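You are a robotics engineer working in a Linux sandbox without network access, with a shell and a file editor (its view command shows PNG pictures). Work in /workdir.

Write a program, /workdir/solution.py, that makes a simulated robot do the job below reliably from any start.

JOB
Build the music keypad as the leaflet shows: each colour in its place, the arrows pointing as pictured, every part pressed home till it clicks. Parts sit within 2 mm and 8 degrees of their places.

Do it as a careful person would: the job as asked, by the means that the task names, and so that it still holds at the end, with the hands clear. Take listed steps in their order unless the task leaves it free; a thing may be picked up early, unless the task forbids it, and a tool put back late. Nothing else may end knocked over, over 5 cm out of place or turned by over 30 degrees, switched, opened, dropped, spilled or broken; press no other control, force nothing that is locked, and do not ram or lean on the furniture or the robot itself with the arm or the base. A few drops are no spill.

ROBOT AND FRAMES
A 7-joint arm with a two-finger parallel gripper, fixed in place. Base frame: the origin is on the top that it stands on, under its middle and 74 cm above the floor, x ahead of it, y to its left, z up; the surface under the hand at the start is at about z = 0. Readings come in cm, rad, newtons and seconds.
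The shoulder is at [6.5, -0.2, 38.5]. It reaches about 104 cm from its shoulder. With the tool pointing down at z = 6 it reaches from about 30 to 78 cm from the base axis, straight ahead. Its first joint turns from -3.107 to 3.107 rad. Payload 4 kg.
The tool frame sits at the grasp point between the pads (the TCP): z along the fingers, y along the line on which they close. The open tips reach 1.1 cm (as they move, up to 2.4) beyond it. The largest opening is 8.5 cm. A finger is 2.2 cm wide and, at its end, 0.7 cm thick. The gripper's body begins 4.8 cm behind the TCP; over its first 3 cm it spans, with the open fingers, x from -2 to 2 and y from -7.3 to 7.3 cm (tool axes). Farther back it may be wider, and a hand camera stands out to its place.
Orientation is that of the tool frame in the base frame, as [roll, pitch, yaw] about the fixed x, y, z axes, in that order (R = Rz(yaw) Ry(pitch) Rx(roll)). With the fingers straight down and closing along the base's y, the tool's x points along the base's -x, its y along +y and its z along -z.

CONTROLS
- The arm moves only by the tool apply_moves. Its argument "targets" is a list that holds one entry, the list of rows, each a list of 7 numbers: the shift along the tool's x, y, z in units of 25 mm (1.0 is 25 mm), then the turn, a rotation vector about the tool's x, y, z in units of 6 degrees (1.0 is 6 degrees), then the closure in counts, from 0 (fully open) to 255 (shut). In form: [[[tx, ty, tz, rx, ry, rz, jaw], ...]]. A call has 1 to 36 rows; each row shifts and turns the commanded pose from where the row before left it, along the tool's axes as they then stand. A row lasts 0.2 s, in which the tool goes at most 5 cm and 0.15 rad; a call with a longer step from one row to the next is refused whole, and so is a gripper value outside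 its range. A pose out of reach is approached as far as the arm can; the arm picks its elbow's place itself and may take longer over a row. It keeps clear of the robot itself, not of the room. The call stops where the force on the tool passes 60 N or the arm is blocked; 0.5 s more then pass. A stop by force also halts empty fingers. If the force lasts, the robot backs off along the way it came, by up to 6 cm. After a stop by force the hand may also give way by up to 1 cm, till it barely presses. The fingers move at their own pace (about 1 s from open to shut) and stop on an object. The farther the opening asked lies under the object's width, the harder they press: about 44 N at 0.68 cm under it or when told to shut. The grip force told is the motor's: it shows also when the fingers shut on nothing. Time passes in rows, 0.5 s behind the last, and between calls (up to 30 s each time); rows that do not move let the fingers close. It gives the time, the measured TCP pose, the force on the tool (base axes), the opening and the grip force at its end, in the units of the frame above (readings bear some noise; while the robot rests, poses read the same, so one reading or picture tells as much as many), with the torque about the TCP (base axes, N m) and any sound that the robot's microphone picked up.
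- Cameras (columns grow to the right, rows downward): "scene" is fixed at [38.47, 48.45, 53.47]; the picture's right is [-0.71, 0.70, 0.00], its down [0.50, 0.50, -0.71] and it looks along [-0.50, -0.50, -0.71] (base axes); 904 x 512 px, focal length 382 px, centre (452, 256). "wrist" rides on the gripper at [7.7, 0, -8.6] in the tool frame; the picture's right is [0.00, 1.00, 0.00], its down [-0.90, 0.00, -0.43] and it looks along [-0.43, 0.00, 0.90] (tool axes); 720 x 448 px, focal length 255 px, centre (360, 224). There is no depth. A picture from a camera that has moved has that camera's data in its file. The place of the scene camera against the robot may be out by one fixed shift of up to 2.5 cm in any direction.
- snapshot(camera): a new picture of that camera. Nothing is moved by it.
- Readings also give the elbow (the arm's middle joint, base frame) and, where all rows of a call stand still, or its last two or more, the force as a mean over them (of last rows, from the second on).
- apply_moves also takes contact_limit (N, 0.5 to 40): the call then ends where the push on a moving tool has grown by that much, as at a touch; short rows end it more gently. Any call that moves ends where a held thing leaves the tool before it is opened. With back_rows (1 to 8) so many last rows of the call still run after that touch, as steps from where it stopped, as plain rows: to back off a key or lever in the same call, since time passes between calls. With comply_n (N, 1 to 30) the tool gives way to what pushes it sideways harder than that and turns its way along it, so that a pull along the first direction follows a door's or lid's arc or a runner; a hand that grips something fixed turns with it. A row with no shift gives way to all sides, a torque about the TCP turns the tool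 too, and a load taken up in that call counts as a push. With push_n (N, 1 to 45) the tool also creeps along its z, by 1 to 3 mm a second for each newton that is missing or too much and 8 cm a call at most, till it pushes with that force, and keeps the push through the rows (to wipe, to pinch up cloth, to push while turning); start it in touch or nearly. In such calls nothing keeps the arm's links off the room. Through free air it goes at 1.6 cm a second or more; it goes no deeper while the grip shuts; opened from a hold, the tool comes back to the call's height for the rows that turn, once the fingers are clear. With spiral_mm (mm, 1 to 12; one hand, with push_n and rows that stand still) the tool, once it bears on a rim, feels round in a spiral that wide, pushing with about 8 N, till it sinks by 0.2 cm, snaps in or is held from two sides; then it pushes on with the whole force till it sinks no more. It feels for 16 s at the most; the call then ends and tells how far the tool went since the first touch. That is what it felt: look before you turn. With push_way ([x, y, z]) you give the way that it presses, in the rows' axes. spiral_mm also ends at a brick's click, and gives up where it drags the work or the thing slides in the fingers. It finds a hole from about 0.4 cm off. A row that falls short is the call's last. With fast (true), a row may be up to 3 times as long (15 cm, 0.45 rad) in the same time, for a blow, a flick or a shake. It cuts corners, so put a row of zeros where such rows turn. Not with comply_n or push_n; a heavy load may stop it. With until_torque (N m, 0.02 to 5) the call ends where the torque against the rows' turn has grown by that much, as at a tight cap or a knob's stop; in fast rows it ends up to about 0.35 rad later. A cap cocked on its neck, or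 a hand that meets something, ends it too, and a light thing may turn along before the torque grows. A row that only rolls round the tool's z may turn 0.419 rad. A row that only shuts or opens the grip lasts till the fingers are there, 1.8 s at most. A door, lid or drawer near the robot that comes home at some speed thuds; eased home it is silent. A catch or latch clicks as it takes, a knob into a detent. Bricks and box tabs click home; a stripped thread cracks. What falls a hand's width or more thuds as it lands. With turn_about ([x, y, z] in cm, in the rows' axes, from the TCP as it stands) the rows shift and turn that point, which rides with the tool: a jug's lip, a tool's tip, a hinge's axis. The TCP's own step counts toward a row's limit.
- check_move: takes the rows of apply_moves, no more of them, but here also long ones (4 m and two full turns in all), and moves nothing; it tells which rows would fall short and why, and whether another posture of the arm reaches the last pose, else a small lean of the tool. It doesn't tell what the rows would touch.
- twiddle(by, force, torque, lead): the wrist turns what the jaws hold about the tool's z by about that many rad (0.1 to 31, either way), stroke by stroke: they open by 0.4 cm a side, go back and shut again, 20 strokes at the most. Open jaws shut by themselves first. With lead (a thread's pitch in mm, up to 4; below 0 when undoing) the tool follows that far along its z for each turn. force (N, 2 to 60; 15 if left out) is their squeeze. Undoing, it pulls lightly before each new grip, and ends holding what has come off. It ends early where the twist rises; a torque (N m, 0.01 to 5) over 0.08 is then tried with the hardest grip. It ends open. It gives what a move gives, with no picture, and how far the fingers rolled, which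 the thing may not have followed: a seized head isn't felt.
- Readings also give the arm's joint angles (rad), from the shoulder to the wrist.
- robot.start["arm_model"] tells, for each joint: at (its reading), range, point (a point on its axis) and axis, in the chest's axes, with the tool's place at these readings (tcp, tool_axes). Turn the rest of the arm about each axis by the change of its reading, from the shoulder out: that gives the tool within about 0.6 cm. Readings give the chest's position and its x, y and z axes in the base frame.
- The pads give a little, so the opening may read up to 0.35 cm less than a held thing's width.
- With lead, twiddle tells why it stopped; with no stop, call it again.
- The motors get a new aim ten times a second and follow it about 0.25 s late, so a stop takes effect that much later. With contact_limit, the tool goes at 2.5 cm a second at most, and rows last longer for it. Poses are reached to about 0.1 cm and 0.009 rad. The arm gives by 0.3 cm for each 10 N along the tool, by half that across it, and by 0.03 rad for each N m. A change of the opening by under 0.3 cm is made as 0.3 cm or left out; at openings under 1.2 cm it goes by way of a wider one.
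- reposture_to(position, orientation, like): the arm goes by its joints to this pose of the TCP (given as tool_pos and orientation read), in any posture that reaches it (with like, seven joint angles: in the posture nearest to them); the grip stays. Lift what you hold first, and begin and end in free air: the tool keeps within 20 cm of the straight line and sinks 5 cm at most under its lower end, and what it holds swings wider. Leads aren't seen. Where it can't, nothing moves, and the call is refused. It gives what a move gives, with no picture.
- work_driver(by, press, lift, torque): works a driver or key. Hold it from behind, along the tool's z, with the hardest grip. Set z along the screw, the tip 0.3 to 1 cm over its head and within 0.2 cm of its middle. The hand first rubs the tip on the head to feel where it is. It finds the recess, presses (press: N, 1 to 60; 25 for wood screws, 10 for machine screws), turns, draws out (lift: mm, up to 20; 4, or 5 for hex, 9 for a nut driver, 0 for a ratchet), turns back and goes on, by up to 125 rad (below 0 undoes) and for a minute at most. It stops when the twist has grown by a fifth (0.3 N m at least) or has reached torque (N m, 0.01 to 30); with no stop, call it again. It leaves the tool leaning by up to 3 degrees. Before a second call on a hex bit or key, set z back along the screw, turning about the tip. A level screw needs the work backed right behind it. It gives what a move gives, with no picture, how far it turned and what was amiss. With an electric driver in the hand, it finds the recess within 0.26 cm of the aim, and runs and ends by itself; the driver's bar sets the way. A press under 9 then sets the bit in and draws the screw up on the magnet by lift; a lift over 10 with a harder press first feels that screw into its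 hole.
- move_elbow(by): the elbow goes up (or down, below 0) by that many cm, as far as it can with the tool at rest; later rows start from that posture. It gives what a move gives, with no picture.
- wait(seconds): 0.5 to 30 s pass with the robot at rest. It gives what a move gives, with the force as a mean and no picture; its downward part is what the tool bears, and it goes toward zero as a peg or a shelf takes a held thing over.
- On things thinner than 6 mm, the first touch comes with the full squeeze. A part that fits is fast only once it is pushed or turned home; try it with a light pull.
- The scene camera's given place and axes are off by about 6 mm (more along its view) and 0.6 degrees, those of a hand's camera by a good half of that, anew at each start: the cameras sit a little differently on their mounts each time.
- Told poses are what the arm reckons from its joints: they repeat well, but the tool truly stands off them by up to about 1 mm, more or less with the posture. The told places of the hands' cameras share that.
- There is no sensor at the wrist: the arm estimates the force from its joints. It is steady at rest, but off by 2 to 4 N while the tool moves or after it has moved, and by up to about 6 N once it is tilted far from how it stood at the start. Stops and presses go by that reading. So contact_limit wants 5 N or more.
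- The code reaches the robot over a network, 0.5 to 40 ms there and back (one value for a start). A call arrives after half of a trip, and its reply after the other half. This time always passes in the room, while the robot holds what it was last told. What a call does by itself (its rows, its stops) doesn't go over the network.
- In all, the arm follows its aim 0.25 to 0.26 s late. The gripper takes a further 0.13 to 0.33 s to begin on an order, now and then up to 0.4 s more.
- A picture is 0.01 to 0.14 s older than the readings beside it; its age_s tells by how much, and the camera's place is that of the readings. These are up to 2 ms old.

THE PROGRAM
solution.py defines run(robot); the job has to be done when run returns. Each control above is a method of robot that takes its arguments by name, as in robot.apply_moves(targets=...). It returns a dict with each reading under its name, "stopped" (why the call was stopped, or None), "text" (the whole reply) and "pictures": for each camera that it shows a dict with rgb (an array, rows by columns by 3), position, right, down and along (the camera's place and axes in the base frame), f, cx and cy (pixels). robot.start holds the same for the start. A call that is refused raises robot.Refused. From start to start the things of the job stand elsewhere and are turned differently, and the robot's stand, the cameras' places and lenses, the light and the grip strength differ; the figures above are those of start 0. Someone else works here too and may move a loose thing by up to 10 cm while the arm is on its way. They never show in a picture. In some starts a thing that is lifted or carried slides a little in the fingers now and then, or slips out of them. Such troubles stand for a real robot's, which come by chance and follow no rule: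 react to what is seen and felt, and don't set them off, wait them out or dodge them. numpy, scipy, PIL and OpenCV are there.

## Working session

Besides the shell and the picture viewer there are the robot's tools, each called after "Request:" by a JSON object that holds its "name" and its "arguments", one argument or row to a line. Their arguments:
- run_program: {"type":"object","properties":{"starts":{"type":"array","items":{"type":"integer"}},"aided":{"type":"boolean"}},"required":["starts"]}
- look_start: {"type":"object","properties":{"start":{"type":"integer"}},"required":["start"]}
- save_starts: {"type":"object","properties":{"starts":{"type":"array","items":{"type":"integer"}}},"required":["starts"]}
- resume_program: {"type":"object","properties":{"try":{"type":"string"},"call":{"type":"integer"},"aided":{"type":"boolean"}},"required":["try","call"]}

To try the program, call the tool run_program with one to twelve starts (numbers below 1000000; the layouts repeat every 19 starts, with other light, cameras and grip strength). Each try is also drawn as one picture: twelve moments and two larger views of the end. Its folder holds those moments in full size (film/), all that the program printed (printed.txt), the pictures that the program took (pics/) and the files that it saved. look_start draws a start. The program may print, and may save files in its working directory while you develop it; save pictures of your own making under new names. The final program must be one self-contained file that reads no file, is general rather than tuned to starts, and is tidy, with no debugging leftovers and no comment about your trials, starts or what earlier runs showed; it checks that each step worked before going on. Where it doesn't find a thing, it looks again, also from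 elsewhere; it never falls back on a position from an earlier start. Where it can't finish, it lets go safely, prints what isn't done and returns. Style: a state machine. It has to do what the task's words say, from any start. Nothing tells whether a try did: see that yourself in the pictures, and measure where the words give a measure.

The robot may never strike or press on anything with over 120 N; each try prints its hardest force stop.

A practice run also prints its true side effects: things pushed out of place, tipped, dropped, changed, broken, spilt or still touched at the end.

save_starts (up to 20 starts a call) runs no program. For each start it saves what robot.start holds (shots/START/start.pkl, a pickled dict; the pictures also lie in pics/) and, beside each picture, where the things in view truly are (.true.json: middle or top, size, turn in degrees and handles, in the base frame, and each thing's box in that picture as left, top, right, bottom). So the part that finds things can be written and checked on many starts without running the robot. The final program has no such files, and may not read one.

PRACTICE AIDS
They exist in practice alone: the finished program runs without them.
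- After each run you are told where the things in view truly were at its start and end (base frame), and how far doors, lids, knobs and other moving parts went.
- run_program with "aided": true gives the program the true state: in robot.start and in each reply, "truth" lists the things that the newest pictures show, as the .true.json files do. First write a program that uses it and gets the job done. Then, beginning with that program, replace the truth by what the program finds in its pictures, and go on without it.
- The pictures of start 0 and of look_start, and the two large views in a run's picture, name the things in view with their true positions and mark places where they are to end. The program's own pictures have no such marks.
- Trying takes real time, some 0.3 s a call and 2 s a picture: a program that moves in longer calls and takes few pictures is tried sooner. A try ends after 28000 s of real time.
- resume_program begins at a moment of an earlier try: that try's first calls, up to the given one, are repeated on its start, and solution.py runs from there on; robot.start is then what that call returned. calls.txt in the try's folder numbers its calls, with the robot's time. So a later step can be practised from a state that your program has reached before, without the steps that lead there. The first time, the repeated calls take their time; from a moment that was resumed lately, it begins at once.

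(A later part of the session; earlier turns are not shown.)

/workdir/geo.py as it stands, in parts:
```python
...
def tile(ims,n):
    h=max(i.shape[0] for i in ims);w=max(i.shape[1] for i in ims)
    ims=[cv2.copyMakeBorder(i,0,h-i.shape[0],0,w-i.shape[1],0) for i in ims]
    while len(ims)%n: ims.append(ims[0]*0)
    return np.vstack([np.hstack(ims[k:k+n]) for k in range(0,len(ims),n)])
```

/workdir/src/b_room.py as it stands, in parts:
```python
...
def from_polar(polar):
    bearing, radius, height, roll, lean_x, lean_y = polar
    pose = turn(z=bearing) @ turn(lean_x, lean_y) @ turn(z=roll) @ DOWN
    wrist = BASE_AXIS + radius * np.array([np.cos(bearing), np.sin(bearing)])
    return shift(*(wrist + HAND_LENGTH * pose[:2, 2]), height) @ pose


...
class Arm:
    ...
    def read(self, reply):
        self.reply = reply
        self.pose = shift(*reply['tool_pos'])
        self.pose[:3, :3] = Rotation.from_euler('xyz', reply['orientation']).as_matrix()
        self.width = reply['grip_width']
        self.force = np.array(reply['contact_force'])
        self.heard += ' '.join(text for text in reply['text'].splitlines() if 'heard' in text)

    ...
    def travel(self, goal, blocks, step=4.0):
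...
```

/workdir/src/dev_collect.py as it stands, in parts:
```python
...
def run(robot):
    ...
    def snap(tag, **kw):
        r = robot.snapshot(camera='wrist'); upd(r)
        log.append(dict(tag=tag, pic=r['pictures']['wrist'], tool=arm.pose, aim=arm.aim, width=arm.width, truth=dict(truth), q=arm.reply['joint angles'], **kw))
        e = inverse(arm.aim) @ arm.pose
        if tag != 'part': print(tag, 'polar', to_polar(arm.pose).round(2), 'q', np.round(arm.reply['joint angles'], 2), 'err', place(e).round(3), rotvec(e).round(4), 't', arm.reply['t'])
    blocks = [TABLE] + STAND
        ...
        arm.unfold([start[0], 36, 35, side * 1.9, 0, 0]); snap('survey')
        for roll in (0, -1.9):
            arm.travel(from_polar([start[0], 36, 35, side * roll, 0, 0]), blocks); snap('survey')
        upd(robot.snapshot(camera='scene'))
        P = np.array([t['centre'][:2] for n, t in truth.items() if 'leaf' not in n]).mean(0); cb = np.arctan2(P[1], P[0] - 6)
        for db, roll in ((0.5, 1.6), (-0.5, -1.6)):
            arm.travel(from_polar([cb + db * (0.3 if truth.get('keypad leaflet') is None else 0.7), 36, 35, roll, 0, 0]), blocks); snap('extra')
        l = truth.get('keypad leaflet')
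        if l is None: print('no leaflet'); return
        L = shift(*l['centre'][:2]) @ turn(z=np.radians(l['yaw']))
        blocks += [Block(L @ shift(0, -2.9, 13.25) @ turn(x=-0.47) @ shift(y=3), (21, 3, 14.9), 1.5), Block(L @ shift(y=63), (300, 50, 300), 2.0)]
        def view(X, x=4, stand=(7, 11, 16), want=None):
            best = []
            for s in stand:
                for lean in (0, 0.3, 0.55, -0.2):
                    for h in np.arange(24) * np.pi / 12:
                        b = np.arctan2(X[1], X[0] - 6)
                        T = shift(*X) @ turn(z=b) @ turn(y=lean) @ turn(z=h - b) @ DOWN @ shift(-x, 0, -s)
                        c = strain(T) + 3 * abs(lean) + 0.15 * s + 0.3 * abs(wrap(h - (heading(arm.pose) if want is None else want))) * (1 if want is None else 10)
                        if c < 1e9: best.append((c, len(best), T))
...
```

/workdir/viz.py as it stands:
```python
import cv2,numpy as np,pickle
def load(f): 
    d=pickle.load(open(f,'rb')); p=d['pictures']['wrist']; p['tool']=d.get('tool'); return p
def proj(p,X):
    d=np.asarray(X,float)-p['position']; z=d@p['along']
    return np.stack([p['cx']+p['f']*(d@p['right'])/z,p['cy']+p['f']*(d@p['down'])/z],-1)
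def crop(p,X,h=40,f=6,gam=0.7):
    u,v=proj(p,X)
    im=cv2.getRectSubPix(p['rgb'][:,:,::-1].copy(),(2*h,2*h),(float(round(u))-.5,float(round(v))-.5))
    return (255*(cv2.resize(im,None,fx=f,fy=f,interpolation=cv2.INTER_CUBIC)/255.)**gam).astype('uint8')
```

Request:
{"name": "run_program", "arguments": {
  "starts": [0,1,2,3,4,5,6,7,8,9],
  "aided": true
}}

```text
start 0: the program ran to its end; ended at 84 s after 62 calls; force stops 0; side effects: none; picture: runs/014_start0/film.png
truly, at the start (base frame, cm): keypad case middle [36.1, 1.8, 1.4], turned -93.0 degrees; blue key switch middle [8.8, 29.7, 0.9], turned -116.0 degrees; teal key cap middle [43.0, 20.4, 0.5], turned 178.0 degrees; red key switch middle [25.1, 14.5, 0.9], turned -75.0 degrees; white key cap middle [41.3, 12.2, 0.5], turned -37.0 degrees; yellow key switch middle [26.6, 10.6, 0.9], turned 38.0 degrees; pink key cap middle [26.4, 27.6, 0.5], turned -165.0 degrees; green key switch middle [33.7, 22.0, 0.9], turned 27.0 degrees; orange key cap middle [21.1, 25.1, 0.5], turned 149.0 degrees; volume knob middle [12.5, 23.1, 0.8], turned -35.0 degrees; keypad leaflet middle [17.1, 49.2, 13.3], turned -1.0 degrees; switch holder middle [4.3, 18.1, 0.4], turned 5.0 degrees
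truly, at the end (base frame, cm): keypad case middle [36.1, 1.8, 1.4], turned -93.0 degrees; blue key switch middle [8.8, 29.7, 0.9], turned -116.0 degrees; teal key cap middle [43.0, 20.4, 0.5], turned 178.0 degrees; red key switch middle [25.1, 14.5, 0.9], turned -75.0 degrees; white key cap middle [41.3, 12.2, 0.5], turned -37.0 degrees; yellow key switch middle [26.6, 10.6, 0.9], turned 38.0 degrees; pink key cap middle [26.4, 27.6, 0.5], turned -165.0 degrees; green key switch middle [33.7, 22.0, 0.9], turned 27.0 degrees; orange key cap middle [21.1, 25.1, 0.5], turned 149.0 degrees; volume knob middle [12.5, 23.1, 0.8], turned -35.0 degrees; switch holder middle [4.3, 18.1, 0.4], turned 5.0 degrees; keypad leaflet middle [17.1, 49.2, 13.3], turned -1.0 degrees
survey polar [ 1.24 35.97 34.98  1.9   0.   -0.  ] q [ 1.22  0.19 -0.02  1.84  0.    1.11  1.9 ] err [0. 0. 0.] [ 0.  0. -0.] t 3.3
survey polar [ 1.24 36.   35.02  0.    0.    0.  ] q [ 1.42  0.18  0.22  1.85 -0.05  1.12  0.06] err [ 0.004  0.058 -0.02 ] [0.0036 0.     0.0004] t 6.8
survey polar [ 1.24 35.96 34.99 -1.9   0.   -0.  ] q [ 1.47  0.18  0.28  1.85 -0.06  1.11 -1.83] err [ 0.019 -0.034  0.01 ] [ 0.0016 -0.002   0.0014] t 10.4
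extra polar [ 1.11 35.92 35.    1.6   0.   -0.  ] q [ 0.99  0.19 -0.14  1.84  0.03  1.11  1.57] err [-0.005  0.012  0.   ] [-0.0018  0.001  -0.0011] t 16.1
extra polar [ 0.42 36.05 35.03 -1.6  -0.   -0.  ] q [ 0.92  0.2   0.61  1.86 -0.13  1.12 -1.45] err [ 0.021 -0.064 -0.02 ] [ 0.0011  0.0013 -0.0002] t 22.5
case polar [ 0.28 33.33  7.7  -2.11 -0.   -0.  ] q [ 0.48  0.75  0.27  2.25 -0.85  0.24 -1.27] err [0.055 0.011 0.   ] [ 0.0012  0.0015 -0.0042] t 24.9
case polar [ 0.39 35.77  9.74 -2.21 -0.   -0.  ] q [ 0.69  0.72  0.43  2.17 -0.78  0.4  -1.45] err [-0.048  0.034 -0.032] [ 0.0013 -0.     -0.0061] t 26.1
case polar [ 0.07 25.12 13.81 -0.08  0.   -0.  ] q [ 0.06  0.48 -0.01  2.48  0.03  0.17 -0.1 ] err [-0.008 -0.048 -0.088] [0.0013 0.0008 0.004 ] t 29.7
case polar [ 8.000e-02  3.260e+01  1.018e+01 -7.000e-02  1.000e-02  3.000e-01] q [ 0.05  0.7  -0.02  2.26  0.02  0.48 -0.09] err [-0.007  0.009 -0.076] [ 0.0003 -0.002  -0.0014] t 31.5
case polar [-0.17 32.69  7.76  2.    0.    0.  ] q [-0.38  0.76 -0.28  2.26  0.91  0.24  1.11] err [ 0.063  0.006 -0.048] [0.0029 0.0016 0.0029] t 35.5
case polar [-0.07 31.19 15.66  1.9  -0.    0.  ] q [-0.5   0.56 -0.58  2.26  0.68  0.49  1.22] err [-0.019 -0.042  0.032] [ 0.0013 -0.0016 -0.0011] t 37.0

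start 1: the program ran to its end; ended at 79 s after 61 calls; force stops 0; side effects: none; picture: runs/014_start1/film.png
truly, at the start (base frame, cm): keypad case middle [71.8, 16.2, 1.4], turned 154.0 degrees; blue key switch middle [58.1, 33.4, 0.9], turned 76.0 degrees; teal key cap middle [61.5, 1.7, 0.5], turned -19.0 degrees; red key switch middle [54.9, 23.4, 0.9], turned -151.0 degrees; white key cap middle [62.1, 21.5, 0.5], turned -98.0 degrees; yellow key switch middle [59.6, 17.5, 0.9], turned -15.0 degrees; pink key cap middle [46.1, 17.0, 0.5], turned -74.0 degrees; green key switch middle [50.8, 32.6, 0.9], turned -72.0 degrees; orange key cap middle [67.9, 31.0, 0.5], turned -132.0 degrees; volume knob middle [58.0, 11.9, 0.8], turned -11.0 degrees; switch holder middle [40.7, 10.1, 0.4], turned 40.0 degrees; keypad leaflet middle [37.3, 38.7, 13.3], turned 37.0 degrees
truly, at the end (base frame, cm): keypad case middle [71.8, 16.2, 1.4], turned 154.0 degrees; blue key switch middle [58.1, 33.4, 0.9], turned 76.0 degrees; teal key cap middle [61.5, 1.7, 0.5], turned -19.0 degrees; red key switch middle [54.9, 23.4, 0.9], turned -151.0 degrees; white key cap middle [62.1, 21.5, 0.5], turned -98.0 degrees; yellow key switch middle [59.6, 17.5, 0.9], turned -15.0 degrees; pink key cap middle [46.1, 17.0, 0.5], turned -74.0 degrees; green key switch middle [50.8, 32.6, 0.9], turned -72.0 degrees; volume knob middle [58.0, 11.9, 0.8], turned -11.0 degrees; switch holder middle [40.7, 10.1, 0.4], turned 40.0 degrees; keypad leaflet middle [37.3, 38.7, 13.3], turned 37.0 degrees
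survey polar [ 0.33 36.1  35.03  1.9   0.    0.  ] q [ 0.3   0.19 -0.03  1.84  0.    1.12  1.9 ] err [-0.  0.  0.] [-0. -0.  0.] t 5.4
survey polar [ 3.300e-01  3.577e+01  3.499e+01 -0.000e+00 -0.000e+00 -1.000e-02] q [ 0.48  0.18  0.19  1.85 -0.04  1.11  0.04] err [-0.012  0.041  0.01 ] [-0.0006  0.007   0.0037] t 9.0
survey polar [ 0.33 35.88 34.98 -1.91 -0.   -0.  ] q [ 0.72  0.19  0.46  1.86 -0.09  1.11 -1.8 ] err [-0.007  0.008  0.02 ] [0.0046 0.002  0.0027] t 12.6
extra polar [ 7.200e-01  3.586e+01  3.495e+01  1.590e+00 -0.000e+00 -1.000e-02] q [ 0.57  0.19 -0.18  1.84  0.04  1.11  1.55] err [-0.032  0.034  0.025] [-0.0033 -0.0025  0.0022] t 19.1
extra polar [ 2.000e-02  3.601e+01  3.501e+01 -1.600e+00  0.000e+00  0.000e+00] q [ 0.48  0.2   0.56  1.86 -0.12  1.12 -1.46] err [-0.006  0.004 -0.007] [-0.0004 -0.      0.0015] t 25.5
case polar [ 0.35 70.02  7.68 -1.92  0.   -0.  ] q [ 0.45  1.31  0.42  0.64 -0.43  1.24 -1.77] err [ 0.015 -0.038  0.015] [-0.0004 -0.003   0.0054] t 29.1
case polar [ 0.41 71.57  9.68 -1.97 -0.    0.  ] q [ 0.49  1.35  0.42  0.47 -0.42  1.36 -1.86] err [0.024 0.016 0.016] [ 0.0003  0.0016 -0.0014] t 30.5
case polar [ 2.400e-01  6.276e+01  1.369e+01  2.000e-02 -0.000e+00 -0.000e+00] q [ 0.28  1.01  0.09  1.09 -0.09  1.04  0.08] err [-0.006  0.02   0.008] [-0.0029  0.     -0.0018] t 34.2
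case polar [ 2.400e-01  5.873e+01  7.790e+00  2.000e-02 -0.000e+00 -0.000e+00] q [ 0.28  1.02  0.08  1.31 -0.09  0.81  0.09] err [-0.032 -0.025 -0.072] [-0.0013  0.     -0.0002] t 35.5
case polar [ 0.14 70.4   7.71  1.96 -0.    0.  ] q [ 0.06  1.34 -0.32  0.58  0.33  1.25  1.85] err [-0.039 -0.032 -0.008] [0.0029 0.0008 0.0027] t 39.1
case polar [ 0.19 69.   15.81  1.9  -0.    0.  ] q [ 0.09  1.19 -0.33  0.66  0.32  1.32  1.79] err [ 0.033 -0.018 -0.088] [0.0013 0.     0.0027] t 40.6

start 2: the program ran to its end; ended at 87 s after 62 calls; force stops 0; side effects: none; picture: runs/014_start2/film.png
truly, at the start (base frame, cm): keypad case middle [45.3, 9.5, 1.4], turned -101.0 degrees; blue key switch middle [55.1, 16.2, 0.9], turned 66.0 degrees; teal key cap middle [50.8, 24.3, 0.5], turned 26.0 degrees; red key switch middle [13.4, 27.0, 0.9], turned -18.0 degrees; white key cap middle [59.2, 23.5, 0.5], turned -156.0 degrees; yellow key switch middle [34.7, 11.6, 0.9], turned 84.0 degrees; pink key cap middle [49.4, 19.7, 0.5], turned -37.0 degrees; green key switch middle [24.8, -1.2, 0.9], turned -138.0 degrees; orange key cap middle [29.6, 20.0, 0.5], turned 161.0 degrees; volume knob middle [56.7, -3.4, 0.8], turned -173.0 degrees; keypad leaflet middle [29.4, 44.0, 13.3], turned 6.0 degrees; switch holder middle [19.1, 14.5, 0.4], turned -2.0 degrees
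truly, at the end (base frame, cm): keypad case middle [45.3, 9.5, 1.4], turned -101.0 degrees; blue key switch middle [55.1, 16.2, 0.9], turned 66.0 degrees; teal key cap middle [50.8, 24.3, 0.5], turned 26.0 degrees; red key switch middle [13.4, 27.0, 0.9], turned -18.0 degrees; white key cap middle [59.2, 23.5, 0.5], turned -156.0 degrees; yellow key switch middle [34.7, 11.6, 0.9], turned 84.0 degrees; pink key cap middle [49.4, 19.7, 0.5], turned -37.0 degrees; green key switch middle [24.8, -1.2, 0.9], turned -138.0 degrees; orange key cap middle [29.6, 20.0, 0.5], turned 161.0 degrees; volume knob middle [56.7, -3.4, 0.8], turned -173.0 degrees; switch holder middle [19.1, 14.5, 0.4], turned -2.0 degrees; keypad leaflet middle [29.4, 44.0, 13.3], turned 6.0 degrees
survey polar [ 0.47 35.96 34.96  1.9   0.   -0.  ] q [ 0.42  0.19 -0.05  1.84  0.01  1.11  1.89] err [-0. -0. -0.] [ 0. -0. -0.] t 4.4
survey polar [ 0.47 35.96 34.98  0.    0.    0.  ] q [ 0.6   0.18  0.16  1.85 -0.03  1.11  0.04] err [-0.039 -0.015  0.02 ] [ 0.0006 -0.     -0.0033] t 8.0
survey polar [ 0.47 35.97 34.97 -1.9   0.   -0.  ] q [ 0.83  0.19  0.44  1.86 -0.09  1.12 -1.79] err [0.014 0.003 0.03 ] [-0.0004 -0.003  -0.0013] t 11.5
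extra polar [ 0.76 35.91 34.97  1.6  -0.   -0.  ] q [ 0.62  0.19 -0.16  1.84  0.04  1.11  1.56] err [0.006 0.009 0.015] [-0.0018 -0.0005 -0.    ] t 18.0
extra polar [ 0.06 36.09 35.05 -1.6  -0.   -0.  ] q [ 0.54  0.2   0.58  1.85 -0.12  1.12 -1.46] err [-0.007 -0.07  -0.033] [0.0004 0.     0.0006] t 24.4
case polar [ 0.42 42.94  7.62 -1.98 -0.    0.  ] q [ 0.64  0.83  0.33  1.93 -0.55  0.47 -1.48] err [-0.038  0.007  0.06 ] [ 0.0003  0.0022 -0.0036] t 27.0
case polar [ 0.5  44.76  9.69 -2.07 -0.    0.  ] q [ 0.76  0.81  0.39  1.87 -0.53  0.57 -1.59] err [-0.016  0.04   0.008] [ 0.0013  0.0024 -0.0038] t 28.2
case polar [ 2.400e-01  3.535e+01  1.373e+01  3.000e-02 -0.000e+00 -0.000e+00] q [ 0.16  0.59 -0.1   2.16  0.15  0.4  -0.12] err [-0.011  0.01  -0.024] [-0.0029  0.0016 -0.0002] t 31.9
case polar [ 2.300e-01  3.133e+01  7.690e+00  3.000e-02 -0.000e+00 -0.000e+00] q [ 0.21  0.73 -0.02  2.31  0.18  0.11 -0.14] err [-0.032 -0.025  0.008] [-0.0029  0.0016  0.0014] t 33.1
case polar [ 0.07 43.3   7.69  2.03  0.    0.  ] q [-0.09  0.83 -0.22  1.91  0.38  0.44  1.7 ] err [0.043 0.039 0.008] [-0.0001  0.0024 -0.0059] t 38.6
case polar [ 0.14 41.75 15.73  1.96  0.   -0.  ] q [-0.07  0.64 -0.3   1.93  0.31  0.61  1.67] err [ 0.005  0.03  -0.024] [-0.0013  0.0016 -0.0053] t 40.1

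start 3: the program ran to its end; ended at 88 s after 62 calls; force stops 0; side effects: none; picture: runs/014_start3/film.png
truly, at the start (base frame, cm): keypad case middle [26.6, 29.5, 1.4], turned -117.0 degrees; blue key switch middle [3.0, 24.2, 0.9], turned -142.0 degrees; teal key cap middle [37.1, 5.2, 0.5], turned 96.0 degrees; red key switch middle [30.9, 19.1, 0.9], turned 39.0 degrees; white key cap middle [23.6, 16.9, 0.5], turned 118.0 degrees; yellow key switch middle [29.5, 9.3, 0.9], turned 58.0 degrees; pink key cap middle [58.7, 10.0, 0.5], turned -36.0 degrees; green key switch middle [22.3, 9.0, 0.9], turned 79.0 degrees; orange key cap middle [33.2, -3.8, 0.5], turned 172.0 degrees; volume knob middle [31.1, 14.0, 0.8], turned 57.0 degrees; keypad leaflet middle [33.1, 47.7, 13.3], turned -6.0 degrees; switch holder middle [12.2, 17.5, 0.4], turned -6.0 degrees
truly, at the end (base frame, cm): keypad case middle [35.0, 29.8, 1.4], turned -120.0 degrees; blue key switch middle [3.0, 24.2, 0.9], turned -142.0 degrees; teal key cap middle [37.1, 5.2, 0.5], turned 96.0 degrees; red key switch middle [30.9, 19.1, 0.9], turned 39.0 degrees; white key cap middle [23.6, 16.9, 0.5], turned 118.0 degrees; yellow key switch middle [29.5, 9.3, 0.9], turned 58.0 degrees; pink key cap middle [58.7, 10.0, 0.5], turned -36.0 degrees; green key switch middle [22.3, 9.0, 0.9], turned 79.0 degrees; orange key cap middle [33.2, -3.8, 0.5], turned 172.0 degrees; volume knob middle [31.1, 14.0, 0.8], turned 57.0 degrees; switch holder middle [12.2, 17.5, 0.4], turned -6.0 degrees; keypad leaflet middle [33.1, 47.7, 13.3], turned -6.0 degrees
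survey polar [ 0.77 36.1  34.95  1.9  -0.    0.  ] q [ 0.71  0.19 -0.06  1.84  0.01  1.12  1.89] err [-0.  0.  0.] [ 0. -0. -0.] t 4.7
survey polar [ 0.77 35.96 35.   -0.    0.   -0.  ] q [ 0.93  0.18  0.2   1.85 -0.04  1.11  0.05] err [0.019 0.057 0.   ] [0.0016 0.002  0.0051] t 8.3
survey polar [ 0.77 35.93 35.   -1.9   0.   -0.  ] q [ 1.15  0.19  0.46  1.86 -0.1   1.12 -1.79] err [ 0.013 -0.009  0.   ] [ 0.0016 -0.003   0.0021] t 11.9
extra polar [ 0.91 35.91 34.97  1.6  -0.   -0.  ] q [ 0.84  0.19 -0.08  1.84  0.02  1.11  1.58] err [0.025 0.013 0.015] [-0.0018 -0.001   0.0006] t 18.0
extra polar [ 0.21 35.77 34.98 -1.6   0.   -0.  ] q [ 0.74  0.2   0.65  1.87 -0.14  1.12 -1.44] err [0.014 0.057 0.013] [ 0.0031 -0.0013  0.0001] t 24.4
case polar [ 1.16 38.16  7.65 -1.95  0.    0.  ] q [ 1.3   0.77  0.2   2.09 -0.45  0.32 -1.51] err [-0.    -0.016  0.037] [-0.0012 -0.      0.0012] t 28.1
case polar [ 1.26 40.04  9.81 -2.05  0.    0.  ] q [ 1.45  0.74  0.27  2.03 -0.45  0.43 -1.62] err [-0.056 -0.085 -0.088] [-0.0013 -0.      0.0029] t 29.4
case polar [ 0.95 30.97 13.64  0.1   0.   -0.  ] q [ 0.79  0.55 -0.2   2.3   0.33  0.32 -0.23] err [0.047 0.001 0.048] [0.0013 0.0024 0.0042] t 33.0
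case polar [ 0.93 26.93  7.59  0.12  0.   -0.  ] q [ 0.94  0.72  0.01  2.45  0.4  -0.03 -0.27] err [-0.037 -0.006  0.088] [ 0.0029  0.0016 -0.0014] t 34.3
case polar [ 0.78 39.24  7.68  2.1  -0.   -0.  ] q [ 0.77  0.78 -0.01  2.05  0.02  0.31  2.08] err [-0.002  0.04   0.012] [-0.0013 -0.0016  0.0018] t 40.9
case polar [ 0.86 37.43 15.72  2.01 -0.   -0.  ] q [ 0.86  0.56  0.01  2.08 -0.    0.5   2.02] err [ 0.039  0.01  -0.016] [-0.0013 -0.0032  0.0014] t 42.4

start 4: the program ran to its end; ended at 78 s after 62 calls; force stops 0; side effects: none; picture: runs/014_start4/film.png
truly, at the start (base frame, cm): keypad case middle [37.4, 15.9, 1.4], turned 23.0 degrees; teal key cap middle [36.9, -5.9, 0.5], turned -69.0 degrees; red key switch middle [49.6, 9.2, 0.9], turned 99.0 degrees; white key cap middle [35.1, 5.1, 0.5], turned 148.0 degrees; yellow key switch middle [47.8, 21.8, 0.9], turned 99.0 degrees; pink key cap middle [49.5, 14.0, 0.5], turned 86.0 degrees; green key switch middle [55.2, 6.0, 0.9], turned 12.0 degrees; orange key cap middle [58.7, 15.1, 0.5], turned -83.0 degrees; volume knob middle [40.5, 2.9, 0.8], turned -34.0 degrees
truly, at the end (base frame, cm): keypad case middle [37.4, 15.9, 1.4], turned 23.0 degrees; teal key cap middle [36.9, -5.9, 0.5], turned -69.0 degrees; red key switch middle [49.6, 9.2, 0.9], turned 99.0 degrees; white key cap middle [35.1, 5.1, 0.5], turned 148.0 degrees; yellow key switch middle [47.8, 21.8, 0.9], turned 99.0 degrees; pink key cap middle [49.5, 14.0, 0.5], turned 86.0 degrees; green key switch middle [55.2, 6.0, 0.9], turned 12.0 degrees; orange key cap middle [58.7, 15.1, 0.5], turned -83.0 degrees; volume knob middle [40.5, 2.9, 0.8], turned -34.0 degrees; keypad leaflet middle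 [47.9, 42.2, 13.3], turned -12.0 degrees; switch holder middle [22.0, 14.2, 0.4], turned -4.0 degrees
survey polar [-0.06 36.02 34.96 -1.9   0.    0.  ] q [-0.06  0.19  0.01  1.84 -0.01  1.11 -1.89] err [-0.  0.  0.] [-0. -0.  0.] t 7.3
survey polar [-0.05 35.93 34.98 -0.   -0.   -0.  ] q [-0.24  0.2  -0.22  1.84  0.05  1.11 -0.05] err [-0.012 -0.027  0.02 ] [-0.0036  0.002  -0.0017] t 10.9
survey polar [-0.05 35.89 35.02  1.9  -0.   -0.  ] q [-0.5   0.22 -0.54  1.83  0.13  1.12  1.76] err [ 0.019 -0.005 -0.02 ] [-0.0016 -0.005  -0.0037] t 14.4
extra polar [ 4.600e-01  3.602e+01  3.493e+01  1.600e+00 -1.000e-02  0.000e+00] q [-0.1   0.25 -0.69  1.83  0.18  1.13  1.41] err [ 0.008 -0.045  0.035] [ 0.0018 -0.0025 -0.0024] t 16.4
extra polar [-0.05 35.96 34.99 -1.6   0.    0.  ] q [-0.01  0.18  0.05  1.84 -0.01  1.11 -1.58] err [0.006 0.038 0.007] [-0.0004 -0.0013  0.0015] t 22.6
case polar [ 0.67 37.64  7.64 -1.99 -0.    0.  ] q [ 0.65  0.77 -0.03  2.1   0.09  0.28 -2.06] err [ 0.024 -0.011  0.045] [-0.0012  0.003   0.003 ] t 25.6
case polar [ 0.77 39.46  9.69 -2.08 -0.    0.  ] q [ 0.74  0.73 -0.04  2.04  0.08  0.38 -2.15] err [-0.049  0.032  0.008] [ 0.0003  0.0016 -0.004 ] t 26.8
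case polar [ 0.46 30.14 13.75  0.06  0.   -0.  ] q [ 0.07  0.6  -0.52  2.31  0.79  0.4  -0.74] err [ 0.022 -0.006 -0.04 ] [0.0013 0.0024 0.0013] t 30.4
case polar [ 0.45 26.13  7.74  0.08  0.   -0.  ] q [ 0.56  0.72  0.16  2.48  1.13 -0.12 -1.04] err [-0.02   0.025 -0.032] [ 0.0013  0.0016 -0.0027] t 32.0
case polar [ 0.28 38.33  7.73  2.08  0.    0.  ] q [ 0.11  0.79 -0.22  2.07  0.5   0.33  1.61] err [ 0.022 -0.028 -0.026] [0.0013 0.0016 0.0006] t 37.9
case polar [ 0.36 36.65 15.75  1.99  0.    0.  ] q [ 0.1   0.58 -0.37  2.09  0.4   0.53  1.6 ] err [ 0.027  0.006 -0.04 ] [-0.0003  0.0016 -0.0014] t 39.3

start 5: the program ran to its end; ended at 84 s after 62 calls; force stops 0; side effects: none; picture: runs/014_start5/film.png
truly, at the start (base frame, cm): keypad case middle [26.5, 22.4, 1.4], turned -7.0 degrees; blue key switch middle [25.2, 14.3, 0.9], turned 113.0 degrees; teal key cap middle [45.6, 2.1, 0.5], turned -27.0 degrees; red key switch middle [36.7, 22.9, 0.9], turned 79.0 degrees; white key cap middle [38.8, 27.6, 0.5], turned -132.0 degrees; yellow key switch middle [32.5, 11.2, 0.9], turned -111.0 degrees; pink key cap middle [16.4, 21.7, 0.5], turned -107.0 degrees; green key switch middle [16.0, 10.2, 0.9], turned -49.0 degrees; orange key cap middle [39.4, 37.3, 0.5], turned -68.0 degrees; volume knob middle [31.3, 32.8, 0.8], turned 13.0 degrees; keypad leaflet middle [8.2, 47.2, 13.3], turned 4.0 degrees; switch holder middle [4.9, 18.8, 0.4], turned 5.0 degrees
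truly, at the end (base frame, cm): keypad case middle [26.5, 22.4, 1.4], turned -7.0 degrees; blue key switch middle [25.2, 14.3, 0.9], turned 113.0 degrees; teal key cap middle [45.6, 2.1, 0.5], turned -27.0 degrees; red key switch middle [36.7, 22.9, 0.9], turned 79.0 degrees; white key cap middle [38.8, 27.6, 0.5], turned -132.0 degrees; yellow key switch middle [32.5, 11.2, 0.9], turned -111.0 degrees; pink key cap middle [16.4, 21.7, 0.5], turned -107.0 degrees; green key switch middle [16.0, 10.2, 0.9], turned -49.0 degrees; orange key cap middle [39.4, 37.3, 0.5], turned -68.0 degrees; volume knob middle [31.3, 32.8, 0.8], turned 13.0 degrees; switch holder middle [4.9, 18.8, 0.4], turned 5.0 degrees; keypad leaflet middle [8.2, 47.2, 13.3], turned 4.0 degrees
survey polar [ 1.48 35.95 34.98  1.9   0.   -0.  ] q [ 1.44  0.19 -0.04  1.84  0.01  1.11  1.89] err [-0.  0.  0.] [-0. -0.  0.] t 3.9
survey polar [ 1.48 36.07 34.97  0.   -0.    0.  ] q [ 1.58  0.18  0.13  1.84 -0.03  1.12  0.04] err [0.006 0.016 0.03 ] [-0.0006 -0.002  -0.0019] t 7.5
survey polar [ 1.48 36.11 34.98 -1.9  -0.    0.  ] q [ 1.55  0.19  0.09  1.84 -0.02  1.12 -1.87] err [0.003 0.015 0.02 ] [-0.0036  0.002  -0.0029] t 11.1
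extra polar [ 1.08 35.9  35.    1.6   0.   -0.  ] q [ 0.91  0.19 -0.2   1.84  0.04  1.11  1.56] err [0.002 0.005 0.   ] [-0.0018  0.     -0.001 ] t 16.5
extra polar [ 0.38 36.09 35.04 -1.6  -0.   -0.  ] q [ 0.81  0.2   0.52  1.85 -0.11  1.12 -1.47] err [-0.016 -0.068 -0.027] [ 0.0004  0.0013 -0.0027] t 22.9
case polar [ 1.060e+00  3.346e+01  7.740e+00 -2.100e+00 -1.000e-02 -0.000e+00] q [ 1.16  0.74  0.14  2.24 -0.48  0.19 -1.62] err [-0.013  0.036 -0.03 ] [ 0.0027  0.0045 -0.0024] t 25.9
case polar [ 1.150e+00  3.605e+01  9.800e+00 -2.200e+00  0.000e+00  1.000e-02] q [ 1.32  0.7   0.24  2.16 -0.49  0.34 -1.72] err [ 0.018 -0.027 -0.08 ] [-0.0045  0.0016 -0.0026] t 27.1
case polar [ 0.84 25.39 13.68 -0.05 -0.    0.  ] q [ 0.72  0.5  -0.14  2.47  0.38  0.19 -0.43] err [0.018 0.045 0.016] [-0.0003 -0.      0.0003] t 30.8
case polar [ 8.400e-01  3.281e+01  1.008e+01 -5.000e-02  1.000e-02  3.000e-01] q [ 0.64  0.73 -0.26  2.25  0.34  0.51 -0.4 ] err [-0.017 -0.031  0.012] [ 0.0021 -0.0034 -0.0013] t 32.6
case polar [ 0.6  32.89  7.68  2.02 -0.    0.  ] q [ 0.24  0.81 -0.49  2.24  1.19  0.38  0.87] err [-0.043 -0.04   0.016] [ 0.0013 -0.0016 -0.004 ] t 36.6
case polar [ 0.71 31.46 15.7   1.92 -0.   -0.  ] q [ 0.42  0.52 -0.38  2.26  0.46  0.44  1.45] err [-0.038  0.008 -0.004] [-0.0003 -0.0012 -0.004 ] t 39.8

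start 6: the program ran to its end; ended at 77 s after 62 calls; force stops 0; side effects: none; picture: runs/014_start6/film.png
truly, at the start (base frame, cm): keypad case middle [34.0, -22.0, 1.4], turned -75.0 degrees; blue key switch middle [19.2, -38.4, 0.9], turned 54.0 degrees; teal key cap middle [3.5, -26.7, 0.5], turned 17.0 degrees; red key switch middle [23.0, -37.2, 0.9], turned -85.0 degrees; white key cap middle [20.5, -23.1, 0.5], turned -48.0 degrees; yellow key switch middle [14.6, -29.6, 0.9], turned 13.0 degrees; pink key cap middle [8.6, -49.7, 0.5], turned -144.0 degrees; green key switch middle [6.8, -36.1, 0.9], turned -142.0 degrees; orange key cap middle [19.9, -47.1, 0.5], turned -164.0 degrees; volume knob middle [31.5, -43.0, 0.8], turned 16.0 degrees
truly, at the end (base frame, cm): keypad case middle [34.0, -22.0, 1.4], turned -75.0 degrees; blue key switch middle [19.2, -38.4, 0.9], turned 54.0 degrees; teal key cap middle [3.5, -26.7, 0.5], turned 17.0 degrees; red key switch middle [23.0, -37.2, 0.9], turned -85.0 degrees; white key cap middle [20.5, -23.1, 0.5], turned -48.0 degrees; yellow key switch middle [14.6, -29.6, 0.9], turned 13.0 degrees; pink key cap middle [8.6, -49.7, 0.5], turned -144.0 degrees; green key switch middle [6.8, -36.1, 0.9], turned -142.0 degrees; orange key cap middle [19.9, -47.1, 0.5], turned -164.0 degrees; volume knob middle [31.5, -43.0, 0.8], turned 16.0 degrees; switch holder middle [18.8, -14.0, 0.4], turned -89.0 degrees; keypad leaflet middle [50.6, -26.9, 13.3], turned -89.0 degrees
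survey polar [-1.57 36.01 34.95 -1.91 -0.    0.  ] q [-1.52  0.18  0.05  1.84 -0.01  1.11 -1.89] err [-0.  0.  0.] [-0. -0. -0.] t 4.4
survey polar [-1.57 35.92 34.97  0.   -0.   -0.  ] q [-1.72  0.19 -0.18  1.84  0.04  1.11 -0.04] err [-0.02  -0.012  0.03 ] [-0.0006  0.002  -0.0035] t 7.9
survey polar [-1.57 35.99 34.98  1.91  0.   -0.  ] q [-1.94  0.22 -0.44  1.83  0.1   1.12  1.8 ] err [0.02  0.007 0.02 ] [-0.0016  0.004  -0.0075] t 11.4
extra polar [-1.07 35.84 35.03  1.6   0.   -0.  ] q [-1.58  0.24 -0.62  1.83  0.15  1.12  1.44] err [ 0.002 -0.059 -0.015] [-0.0008  0.001  -0.0008] t 13.4
extra polar [-1.57 35.98 34.99 -1.59  0.   -0.  ] q [-1.51  0.18  0.08  1.84 -0.02  1.11 -1.57] err [-0.028 -0.059  0.007] [ 0.0024 -0.0027 -0.0056] t 19.5
case polar [-0.46 37.25  7.77 -1.9   0.    0.  ] q [-0.51  0.76 -0.06  2.11  0.16  0.27 -2.05] err [-0.08   0.117 -0.052] [-0.0012  0.     -0.0016] t 23.3
case polar [-0.35 38.87 13.79 -2.    0.    0.  ] q [-0.44  0.63 -0.12  2.04  0.14  0.48 -2.14] err [-0.022  0.085 -0.072] [-0.0013  0.     -0.0018] t 24.7
case polar [-0.65 30.43 13.75 -0.14  0.   -0.  ] q [-1.02  0.6  -0.5   2.3   0.76  0.4  -0.9 ] err [-0.073  0.023 -0.04 ] [ 0.0013  0.0032 -0.0011] t 27.9
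case polar [-0.63 26.53  7.71 -0.16  0.   -0.  ] q [-0.56  0.72  0.09  2.46  0.98 -0.08 -1.13] err [-0.029 -0.    -0.008] [ 0.0013  0.0032 -0.0011] t 29.4
case polar [-0.85 39.31  7.73  2.16  0.   -0.  ] q [-0.93  0.78 -0.11  2.05  0.24  0.33  1.93] err [-0.014  0.025 -0.03 ] [-0.0013  0.0012 -0.    ] t 35.9
case polar [-0.77 37.28 15.75  2.07  0.   -0.  ] q [-0.9   0.57 -0.18  2.08  0.19  0.51  1.89] err [ 0.059  0.022 -0.04 ] [-0.0029  0.0016  0.    ] t 37.3

start 7: the program ran to its end; ended at 82 s after 62 calls; force stops 0; side effects: none; picture: runs/014_start7/film.png
truly, at the start (base frame, cm): keypad case middle [57.3, 6.4, 1.4], turned 21.0 degrees; blue key switch middle [51.0, -3.1, 0.9], turned 99.0 degrees; teal key cap middle [72.3, 12.6, 0.5], turned -179.0 degrees; red key switch middle [68.4, -1.9, 0.9], turned 67.0 degrees; white key cap middle [54.5, -9.8, 0.5], turned -62.0 degrees; yellow key switch middle [69.2, 8.6, 0.9], turned -107.0 degrees; pink key cap middle [75.6, -5.2, 0.5], turned 46.0 degrees; green key switch middle [38.3, 12.6, 0.9], turned 83.0 degrees; orange key cap middle [48.8, -16.1, 0.5], turned -75.0 degrees; volume knob middle [55.1, -4.1, 0.8], turned -68.0 degrees; switch holder middle [39.9, 2.7, 0.4], turned 0.0 degrees; keypad leaflet middle [50.2, 29.4, 13.3], turned 0.0 degrees
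truly, at the end (base frame, cm): keypad case middle [57.3, 6.4, 1.4], turned 21.0 degrees; blue key switch middle [51.0, -3.1, 0.9], turned 99.0 degrees; teal key cap middle [72.3, 12.6, 0.5], turned -179.0 degrees; red key switch middle [68.4, -1.9, 0.9], turned 67.0 degrees; white key cap middle [54.5, -9.8, 0.5], turned -62.0 degrees; yellow key switch middle [69.2, 8.6, 0.9], turned -107.0 degrees; pink key cap middle [75.0, 0.1, 0.5], turned 50.0 degrees; green key switch middle [38.3, 12.6, 0.9], turned 83.0 degrees; orange key cap middle [48.8, -16.1, 0.5], turned -75.0 degrees; volume knob middle [55.1, -4.1, 0.8], turned -68.0 degrees; keypad leaflet middle [50.2, 29.4, 13.3], turned 0.0 degrees; switch holder middle [39.9, 2.7, 0.4], turned 0.0 degrees
survey polar [ 0.05 36.03 35.    1.9  -0.    0.  ] q [ 0.02  0.19 -0.04  1.84  0.01  1.12  1.9 ] err [-0.  0.  0.] [-0. -0. -0.] t 6.4
survey polar [ 0.05 35.93 35.   -0.    0.   -0.  ] q [ 0.2   0.18  0.19  1.85 -0.04  1.11  0.05] err [-0.008  0.007  0.   ] [0.0016 0.002  0.0035] t 9.9
survey polar [ 0.05 35.95 35.01 -1.9   0.   -0.  ] q [ 0.44  0.19  0.48  1.86 -0.1   1.12 -1.78] err [-0.021 -0.028 -0.01 ] [ 0.0026 -0.001   0.0016] t 13.4
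extra polar [ 3.500e-01  3.602e+01  3.505e+01  1.600e+00  1.000e-02 -0.000e+00] q [ 0.21  0.19 -0.16  1.83  0.03  1.12  1.57] err [-0.033  0.047 -0.025] [-0.0013  0.0025  0.0019] t 19.8
extra polar [-0.35 35.94 35.   -1.61  0.    0.  ] q [ 0.16  0.2   0.61  1.86 -0.13  1.12 -1.46] err [ 0.026  0.051 -0.   ] [-0.0004 -0.0013  0.0052] t 26.1
case polar [ 0.26 54.94  7.7  -2.09 -0.   -0.  ] q [ 0.47  0.98  0.38  1.48 -0.46  0.76 -1.74] err [-0.044  0.045 -0.   ] [0.0027 0.     0.0011] t 29.7
case polar [ 0.32 57.18  9.7  -2.16 -0.   -0.  ] q [ 0.53  0.99  0.4   1.39 -0.44  0.86 -1.84] err [-0.021  0.043 -0.   ] [0.0029 0.     0.0011] t 30.9
case polar [ 0.14 46.59 13.82 -0.14 -0.   -0.  ] q [ 0.08  0.73 -0.09  1.78  0.1   0.64 -0.22] err [-0.024  0.008 -0.096] [-0.0005  0.0032 -0.0016] t 34.5
case polar [ 0.15 42.7   7.79 -0.15  0.   -0.  ] q [ 0.1   0.81 -0.06  1.93  0.11  0.41 -0.25] err [-0.056  0.04  -0.072] [ 0.0005  0.     -0.    ] t 35.7
case polar [-0.   55.15  7.77  2.1  -0.    0.  ] q [-0.07  0.97 -0.11  1.46  0.14  0.72  2.  ] err [ 0.018 -0.038 -0.05 ] [ 0.0013 -0.     -0.0009] t 41.6
case polar [ 0.06 53.33 15.72  2.04 -0.    0.  ] q [-0.02  0.81 -0.13  1.51  0.13  0.84  1.94] err [ 0.038 -0.043 -0.016] [ 0.0013 -0.0016 -0.0013] t 43.0

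start 8: the program ran to its end; ended at 83 s after 62 calls; force stops 0; side effects: none; picture: runs/014_start8/film.png
truly, at the start (base frame, cm): keypad case middle [14.6, -31.6, 1.4], turned -56.0 degrees; blue key switch middle [25.5, -9.8, 0.9], turned 1.0 degrees; teal key cap middle [41.0, -26.0, 0.5], turned -106.0 degrees; red key switch middle [28.2, -13.1, 0.9], turned 6.0 degrees; white key cap middle [24.9, -28.7, 0.5], turned 128.0 degrees; yellow key switch middle [38.7, -14.2, 0.9], turned -21.0 degrees; pink key cap middle [20.7, -18.1, 0.5], turned -69.0 degrees; green key switch middle [19.8, -9.1, 0.9], turned 125.0 degrees; orange key cap middle [44.5, -33.0, 0.5], turned -43.0 degrees; volume knob middle [27.3, -4.1, 0.8], turned 114.0 degrees
truly, at the end (base frame, cm): keypad case middle [14.6, -31.6, 1.4], turned -56.0 degrees; blue key switch middle [25.5, -9.8, 0.9], turned 1.0 degrees; teal key cap middle [41.0, -26.0, 0.5], turned -106.0 degrees; red key switch middle [28.2, -13.1, 0.9], turned 6.0 degrees; white key cap middle [24.9, -28.7, 0.5], turned 128.0 degrees; yellow key switch middle [38.7, -14.2, 0.9], turned -21.0 degrees; pink key cap middle [20.7, -18.1, 0.5], turned -69.0 degrees; green key switch middle [19.8, -9.1, 0.9], turned 125.0 degrees; orange key cap middle [44.5, -33.0, 0.5], turned -43.0 degrees; volume knob middle [27.3, -4.1, 0.8], turned 114.0 degrees; keypad leaflet middle [51.2, 5.0, 13.3], turned -40.0 degrees; switch holder middle [17.7, 3.5, 0.4], turned -49.0 degrees
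survey polar [-1.65 35.91 35.02 -1.9  -0.   -0.  ] q [-1.58  0.18  0.08  1.85 -0.02  1.11 -1.87] err [-0. -0.  0.] [-0. -0.  0.] t 4.3
survey polar [-1.65 36.06 34.99 -0.    0.    0.  ] q [-1.78  0.2  -0.15  1.84  0.03  1.12 -0.03] err [ 0.027 -0.009  0.01 ] [ 0.0016 -0.001   0.0024] t 7.8
survey polar [-1.65 35.99 34.98  1.9   0.    0.  ] q [-2.04  0.22 -0.46  1.83  0.1   1.12  1.79] err [ 0.06  -0.049  0.02 ] [0.0006 0.004  0.0004] t 11.3
extra polar [-0.54 36.11 35.04  1.6  -0.    0.  ] q [-1.22  0.29 -0.85  1.82  0.24  1.14  1.34] err [-0.014 -0.002 -0.02 ] [ 0.0018 -0.001   0.0006] t 14.7
extra polar [-1.050e+00  3.606e+01  3.497e+01 -1.590e+00  1.000e-02  0.000e+00] q [-1.14  0.19 -0.1   1.84  0.02  1.11 -1.61] err [ 0.02  -0.031  0.02 ] [-0.0004 -0.0033 -0.0019] t 20.9
case polar [-1.1  35.68  7.71 -2.04  0.    0.  ] q [-1.08  0.75  0.02  2.17 -0.08  0.23 -1.97] err [-0.     0.023 -0.007] [-0.0042  0.     -0.0004] t 23.1
case polar [-0.99 37.87  9.76 -2.15  0.    0.  ] q [-0.96  0.71  0.06  2.1  -0.11  0.34 -2.04] err [-0.048  0.024 -0.048] [-0.0045  0.     -0.0005] t 24.3
case polar [-1.300e+00  2.767e+01  1.369e+01 -1.000e-02 -0.000e+00 -0.000e+00] q [-1.59  0.55 -0.38  2.39  0.71  0.3  -0.73] err [ 0.014 -0.024  0.008] [-0.0003  0.0024  0.0016] t 27.9
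case polar [-1.300e+00  3.509e+01  1.003e+01 -1.000e-02 -0.000e+00  3.000e-01] q [-1.66  0.8  -0.5   2.17  0.58  0.64 -0.61] err [ 0.037 -0.042  0.04 ] [-0.0036  0.0008  0.0022] t 29.7
case polar [-1.52 35.36  7.63  2.04  0.   -0.  ] q [-1.69  0.77 -0.23  2.17  0.64  0.26  1.42] err [0.047 0.016 0.05 ] [-0.0045  0.0016 -0.0003] t 36.0
case polar [-1.42 33.97 15.67  1.95  0.   -0.  ] q [-1.73  0.56 -0.41  2.18  0.46  0.48  1.48] err [-0.029 -0.007  0.024] [-0.0013  0.0016  0.0005] t 37.4

start 9: the program ran to its end; ended at 23 s after 13 calls; force stops 0; side effects: none; picture: runs/014_start9/film.png
truly, at the start (base frame, cm): keypad case middle [47.9, 38.9, 1.4], turned -68.0 degrees; blue key switch middle [51.9, 27.6, 0.9], turned -100.0 degrees; teal key cap middle [57.1, 18.2, 0.5], turned -178.0 degrees; red key switch middle [53.1, 17.0, 0.9], turned 117.0 degrees; white key cap middle [58.7, 45.7, 0.5], turned -105.0 degrees; yellow key switch middle [59.8, 32.8, 0.9], turned -78.0 degrees; pink key cap middle [61.4, 21.0, 0.5], turned 178.0 degrees; green key switch middle [48.4, 24.3, 0.9], turned -106.0 degrees; orange key cap middle [43.0, 27.2, 0.5], turned -110.0 degrees; volume knob middle [68.2, 17.9, 0.8], turned 43.0 degrees; switch holder middle [35.0, 27.3, 0.4], turned 5.0 degrees
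truly, at the end (base frame, cm): keypad case middle [47.9, 38.9, 1.4], turned -68.0 degrees; blue key switch middle [51.9, 27.6, 0.9], turned -100.0 degrees; teal key cap middle [57.1, 18.2, 0.5], turned -178.0 degrees; red key switch middle [53.1, 17.0, 0.9], turned 117.0 degrees; white key cap middle [58.7, 45.7, 0.5], turned -105.0 degrees; yellow key switch middle [59.8, 32.8, 0.9], turned -78.0 degrees; pink key cap middle [61.4, 21.0, 0.5], turned 178.0 degrees; green key switch middle [48.4, 24.3, 0.9], turned -106.0 degrees; orange key cap middle [43.0, 27.2, 0.5], turned -110.0 degrees; volume knob middle [68.2, 17.9, 0.8], turned 43.0 degrees; switch holder middle [35.0, 27.3, 0.4], turned 5.0 degrees
survey polar [ 0.61 36.1  34.97  1.9  -0.    0.  ] q [ 0.56  0.19 -0.05  1.84  0.01  1.12  1.89] err [-0. -0.  0.] [ 0. -0.  0.] t 4.2
survey polar [ 0.61 35.98 34.99  0.   -0.   -0.  ] q [ 0.73  0.18  0.15  1.85 -0.03  1.11  0.04] err [-0.019 -0.009  0.01 ] [-0.0004  0.     -0.0021] t 7.7
survey polar [ 0.6  35.93 34.99 -1.9   0.   -0.  ] q [ 0.96  0.19  0.43  1.86 -0.09  1.12 -1.79] err [-0.01   0.009  0.01 ] [ 0.0006 -0.005   0.0009] t 11.3
extra polar [ 6.700e-01  3.572e+01  3.505e+01  1.590e+00 -0.000e+00 -1.000e-02] q [ 0.62  0.18 -0.06  1.85  0.02  1.1   1.58] err [-0.005 -0.007 -0.025] [-0.0043 -0.001   0.0022] t 17.3
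extra polar [ 0.37 36.05 34.97 -1.6   0.    0.  ] q [ 0.78  0.19  0.5   1.85 -0.1   1.12 -1.48] err [-0.008 -0.021  0.02 ] [-0.0004  0.     -0.001 ] t 23.3
no leaflet
```

```bash
cd /workdir/src && python3 - <<'E'
s=open('dev_collect.py').read()
s=s.replace("if tag != 'part': print(","if 0: print(").replace("""        if l is None: print('no leaflet'); return
""","""        if l is None:
            arm.travel(from_polar([cb, 50, 35, 2.0, 0, 0]), blocks); snap('extra'); l = truth.get('keypad leaflet')
        if l is None: print('no leaflet'); return
""")
open('dev_collect.py','w').write(s)
E
cat a_frames.py b_room.py dev_collect.py > ../solution.py; cd ..; python3 - <<'E'
import pickle,cv2
from geo import tile
L=pickle.load(open('runs/014_start9/log.pkl','rb'))[:3]+pickle.load(open('runs/014_start8/log.pkl','rb'))[:3]
cv2.imwrite('v/a.png',tile([L[k]['pic']['rgb'][:,:,::-1] for k in(0,3,1,4,2,5)],2))
E
```

```text
(no output)
```

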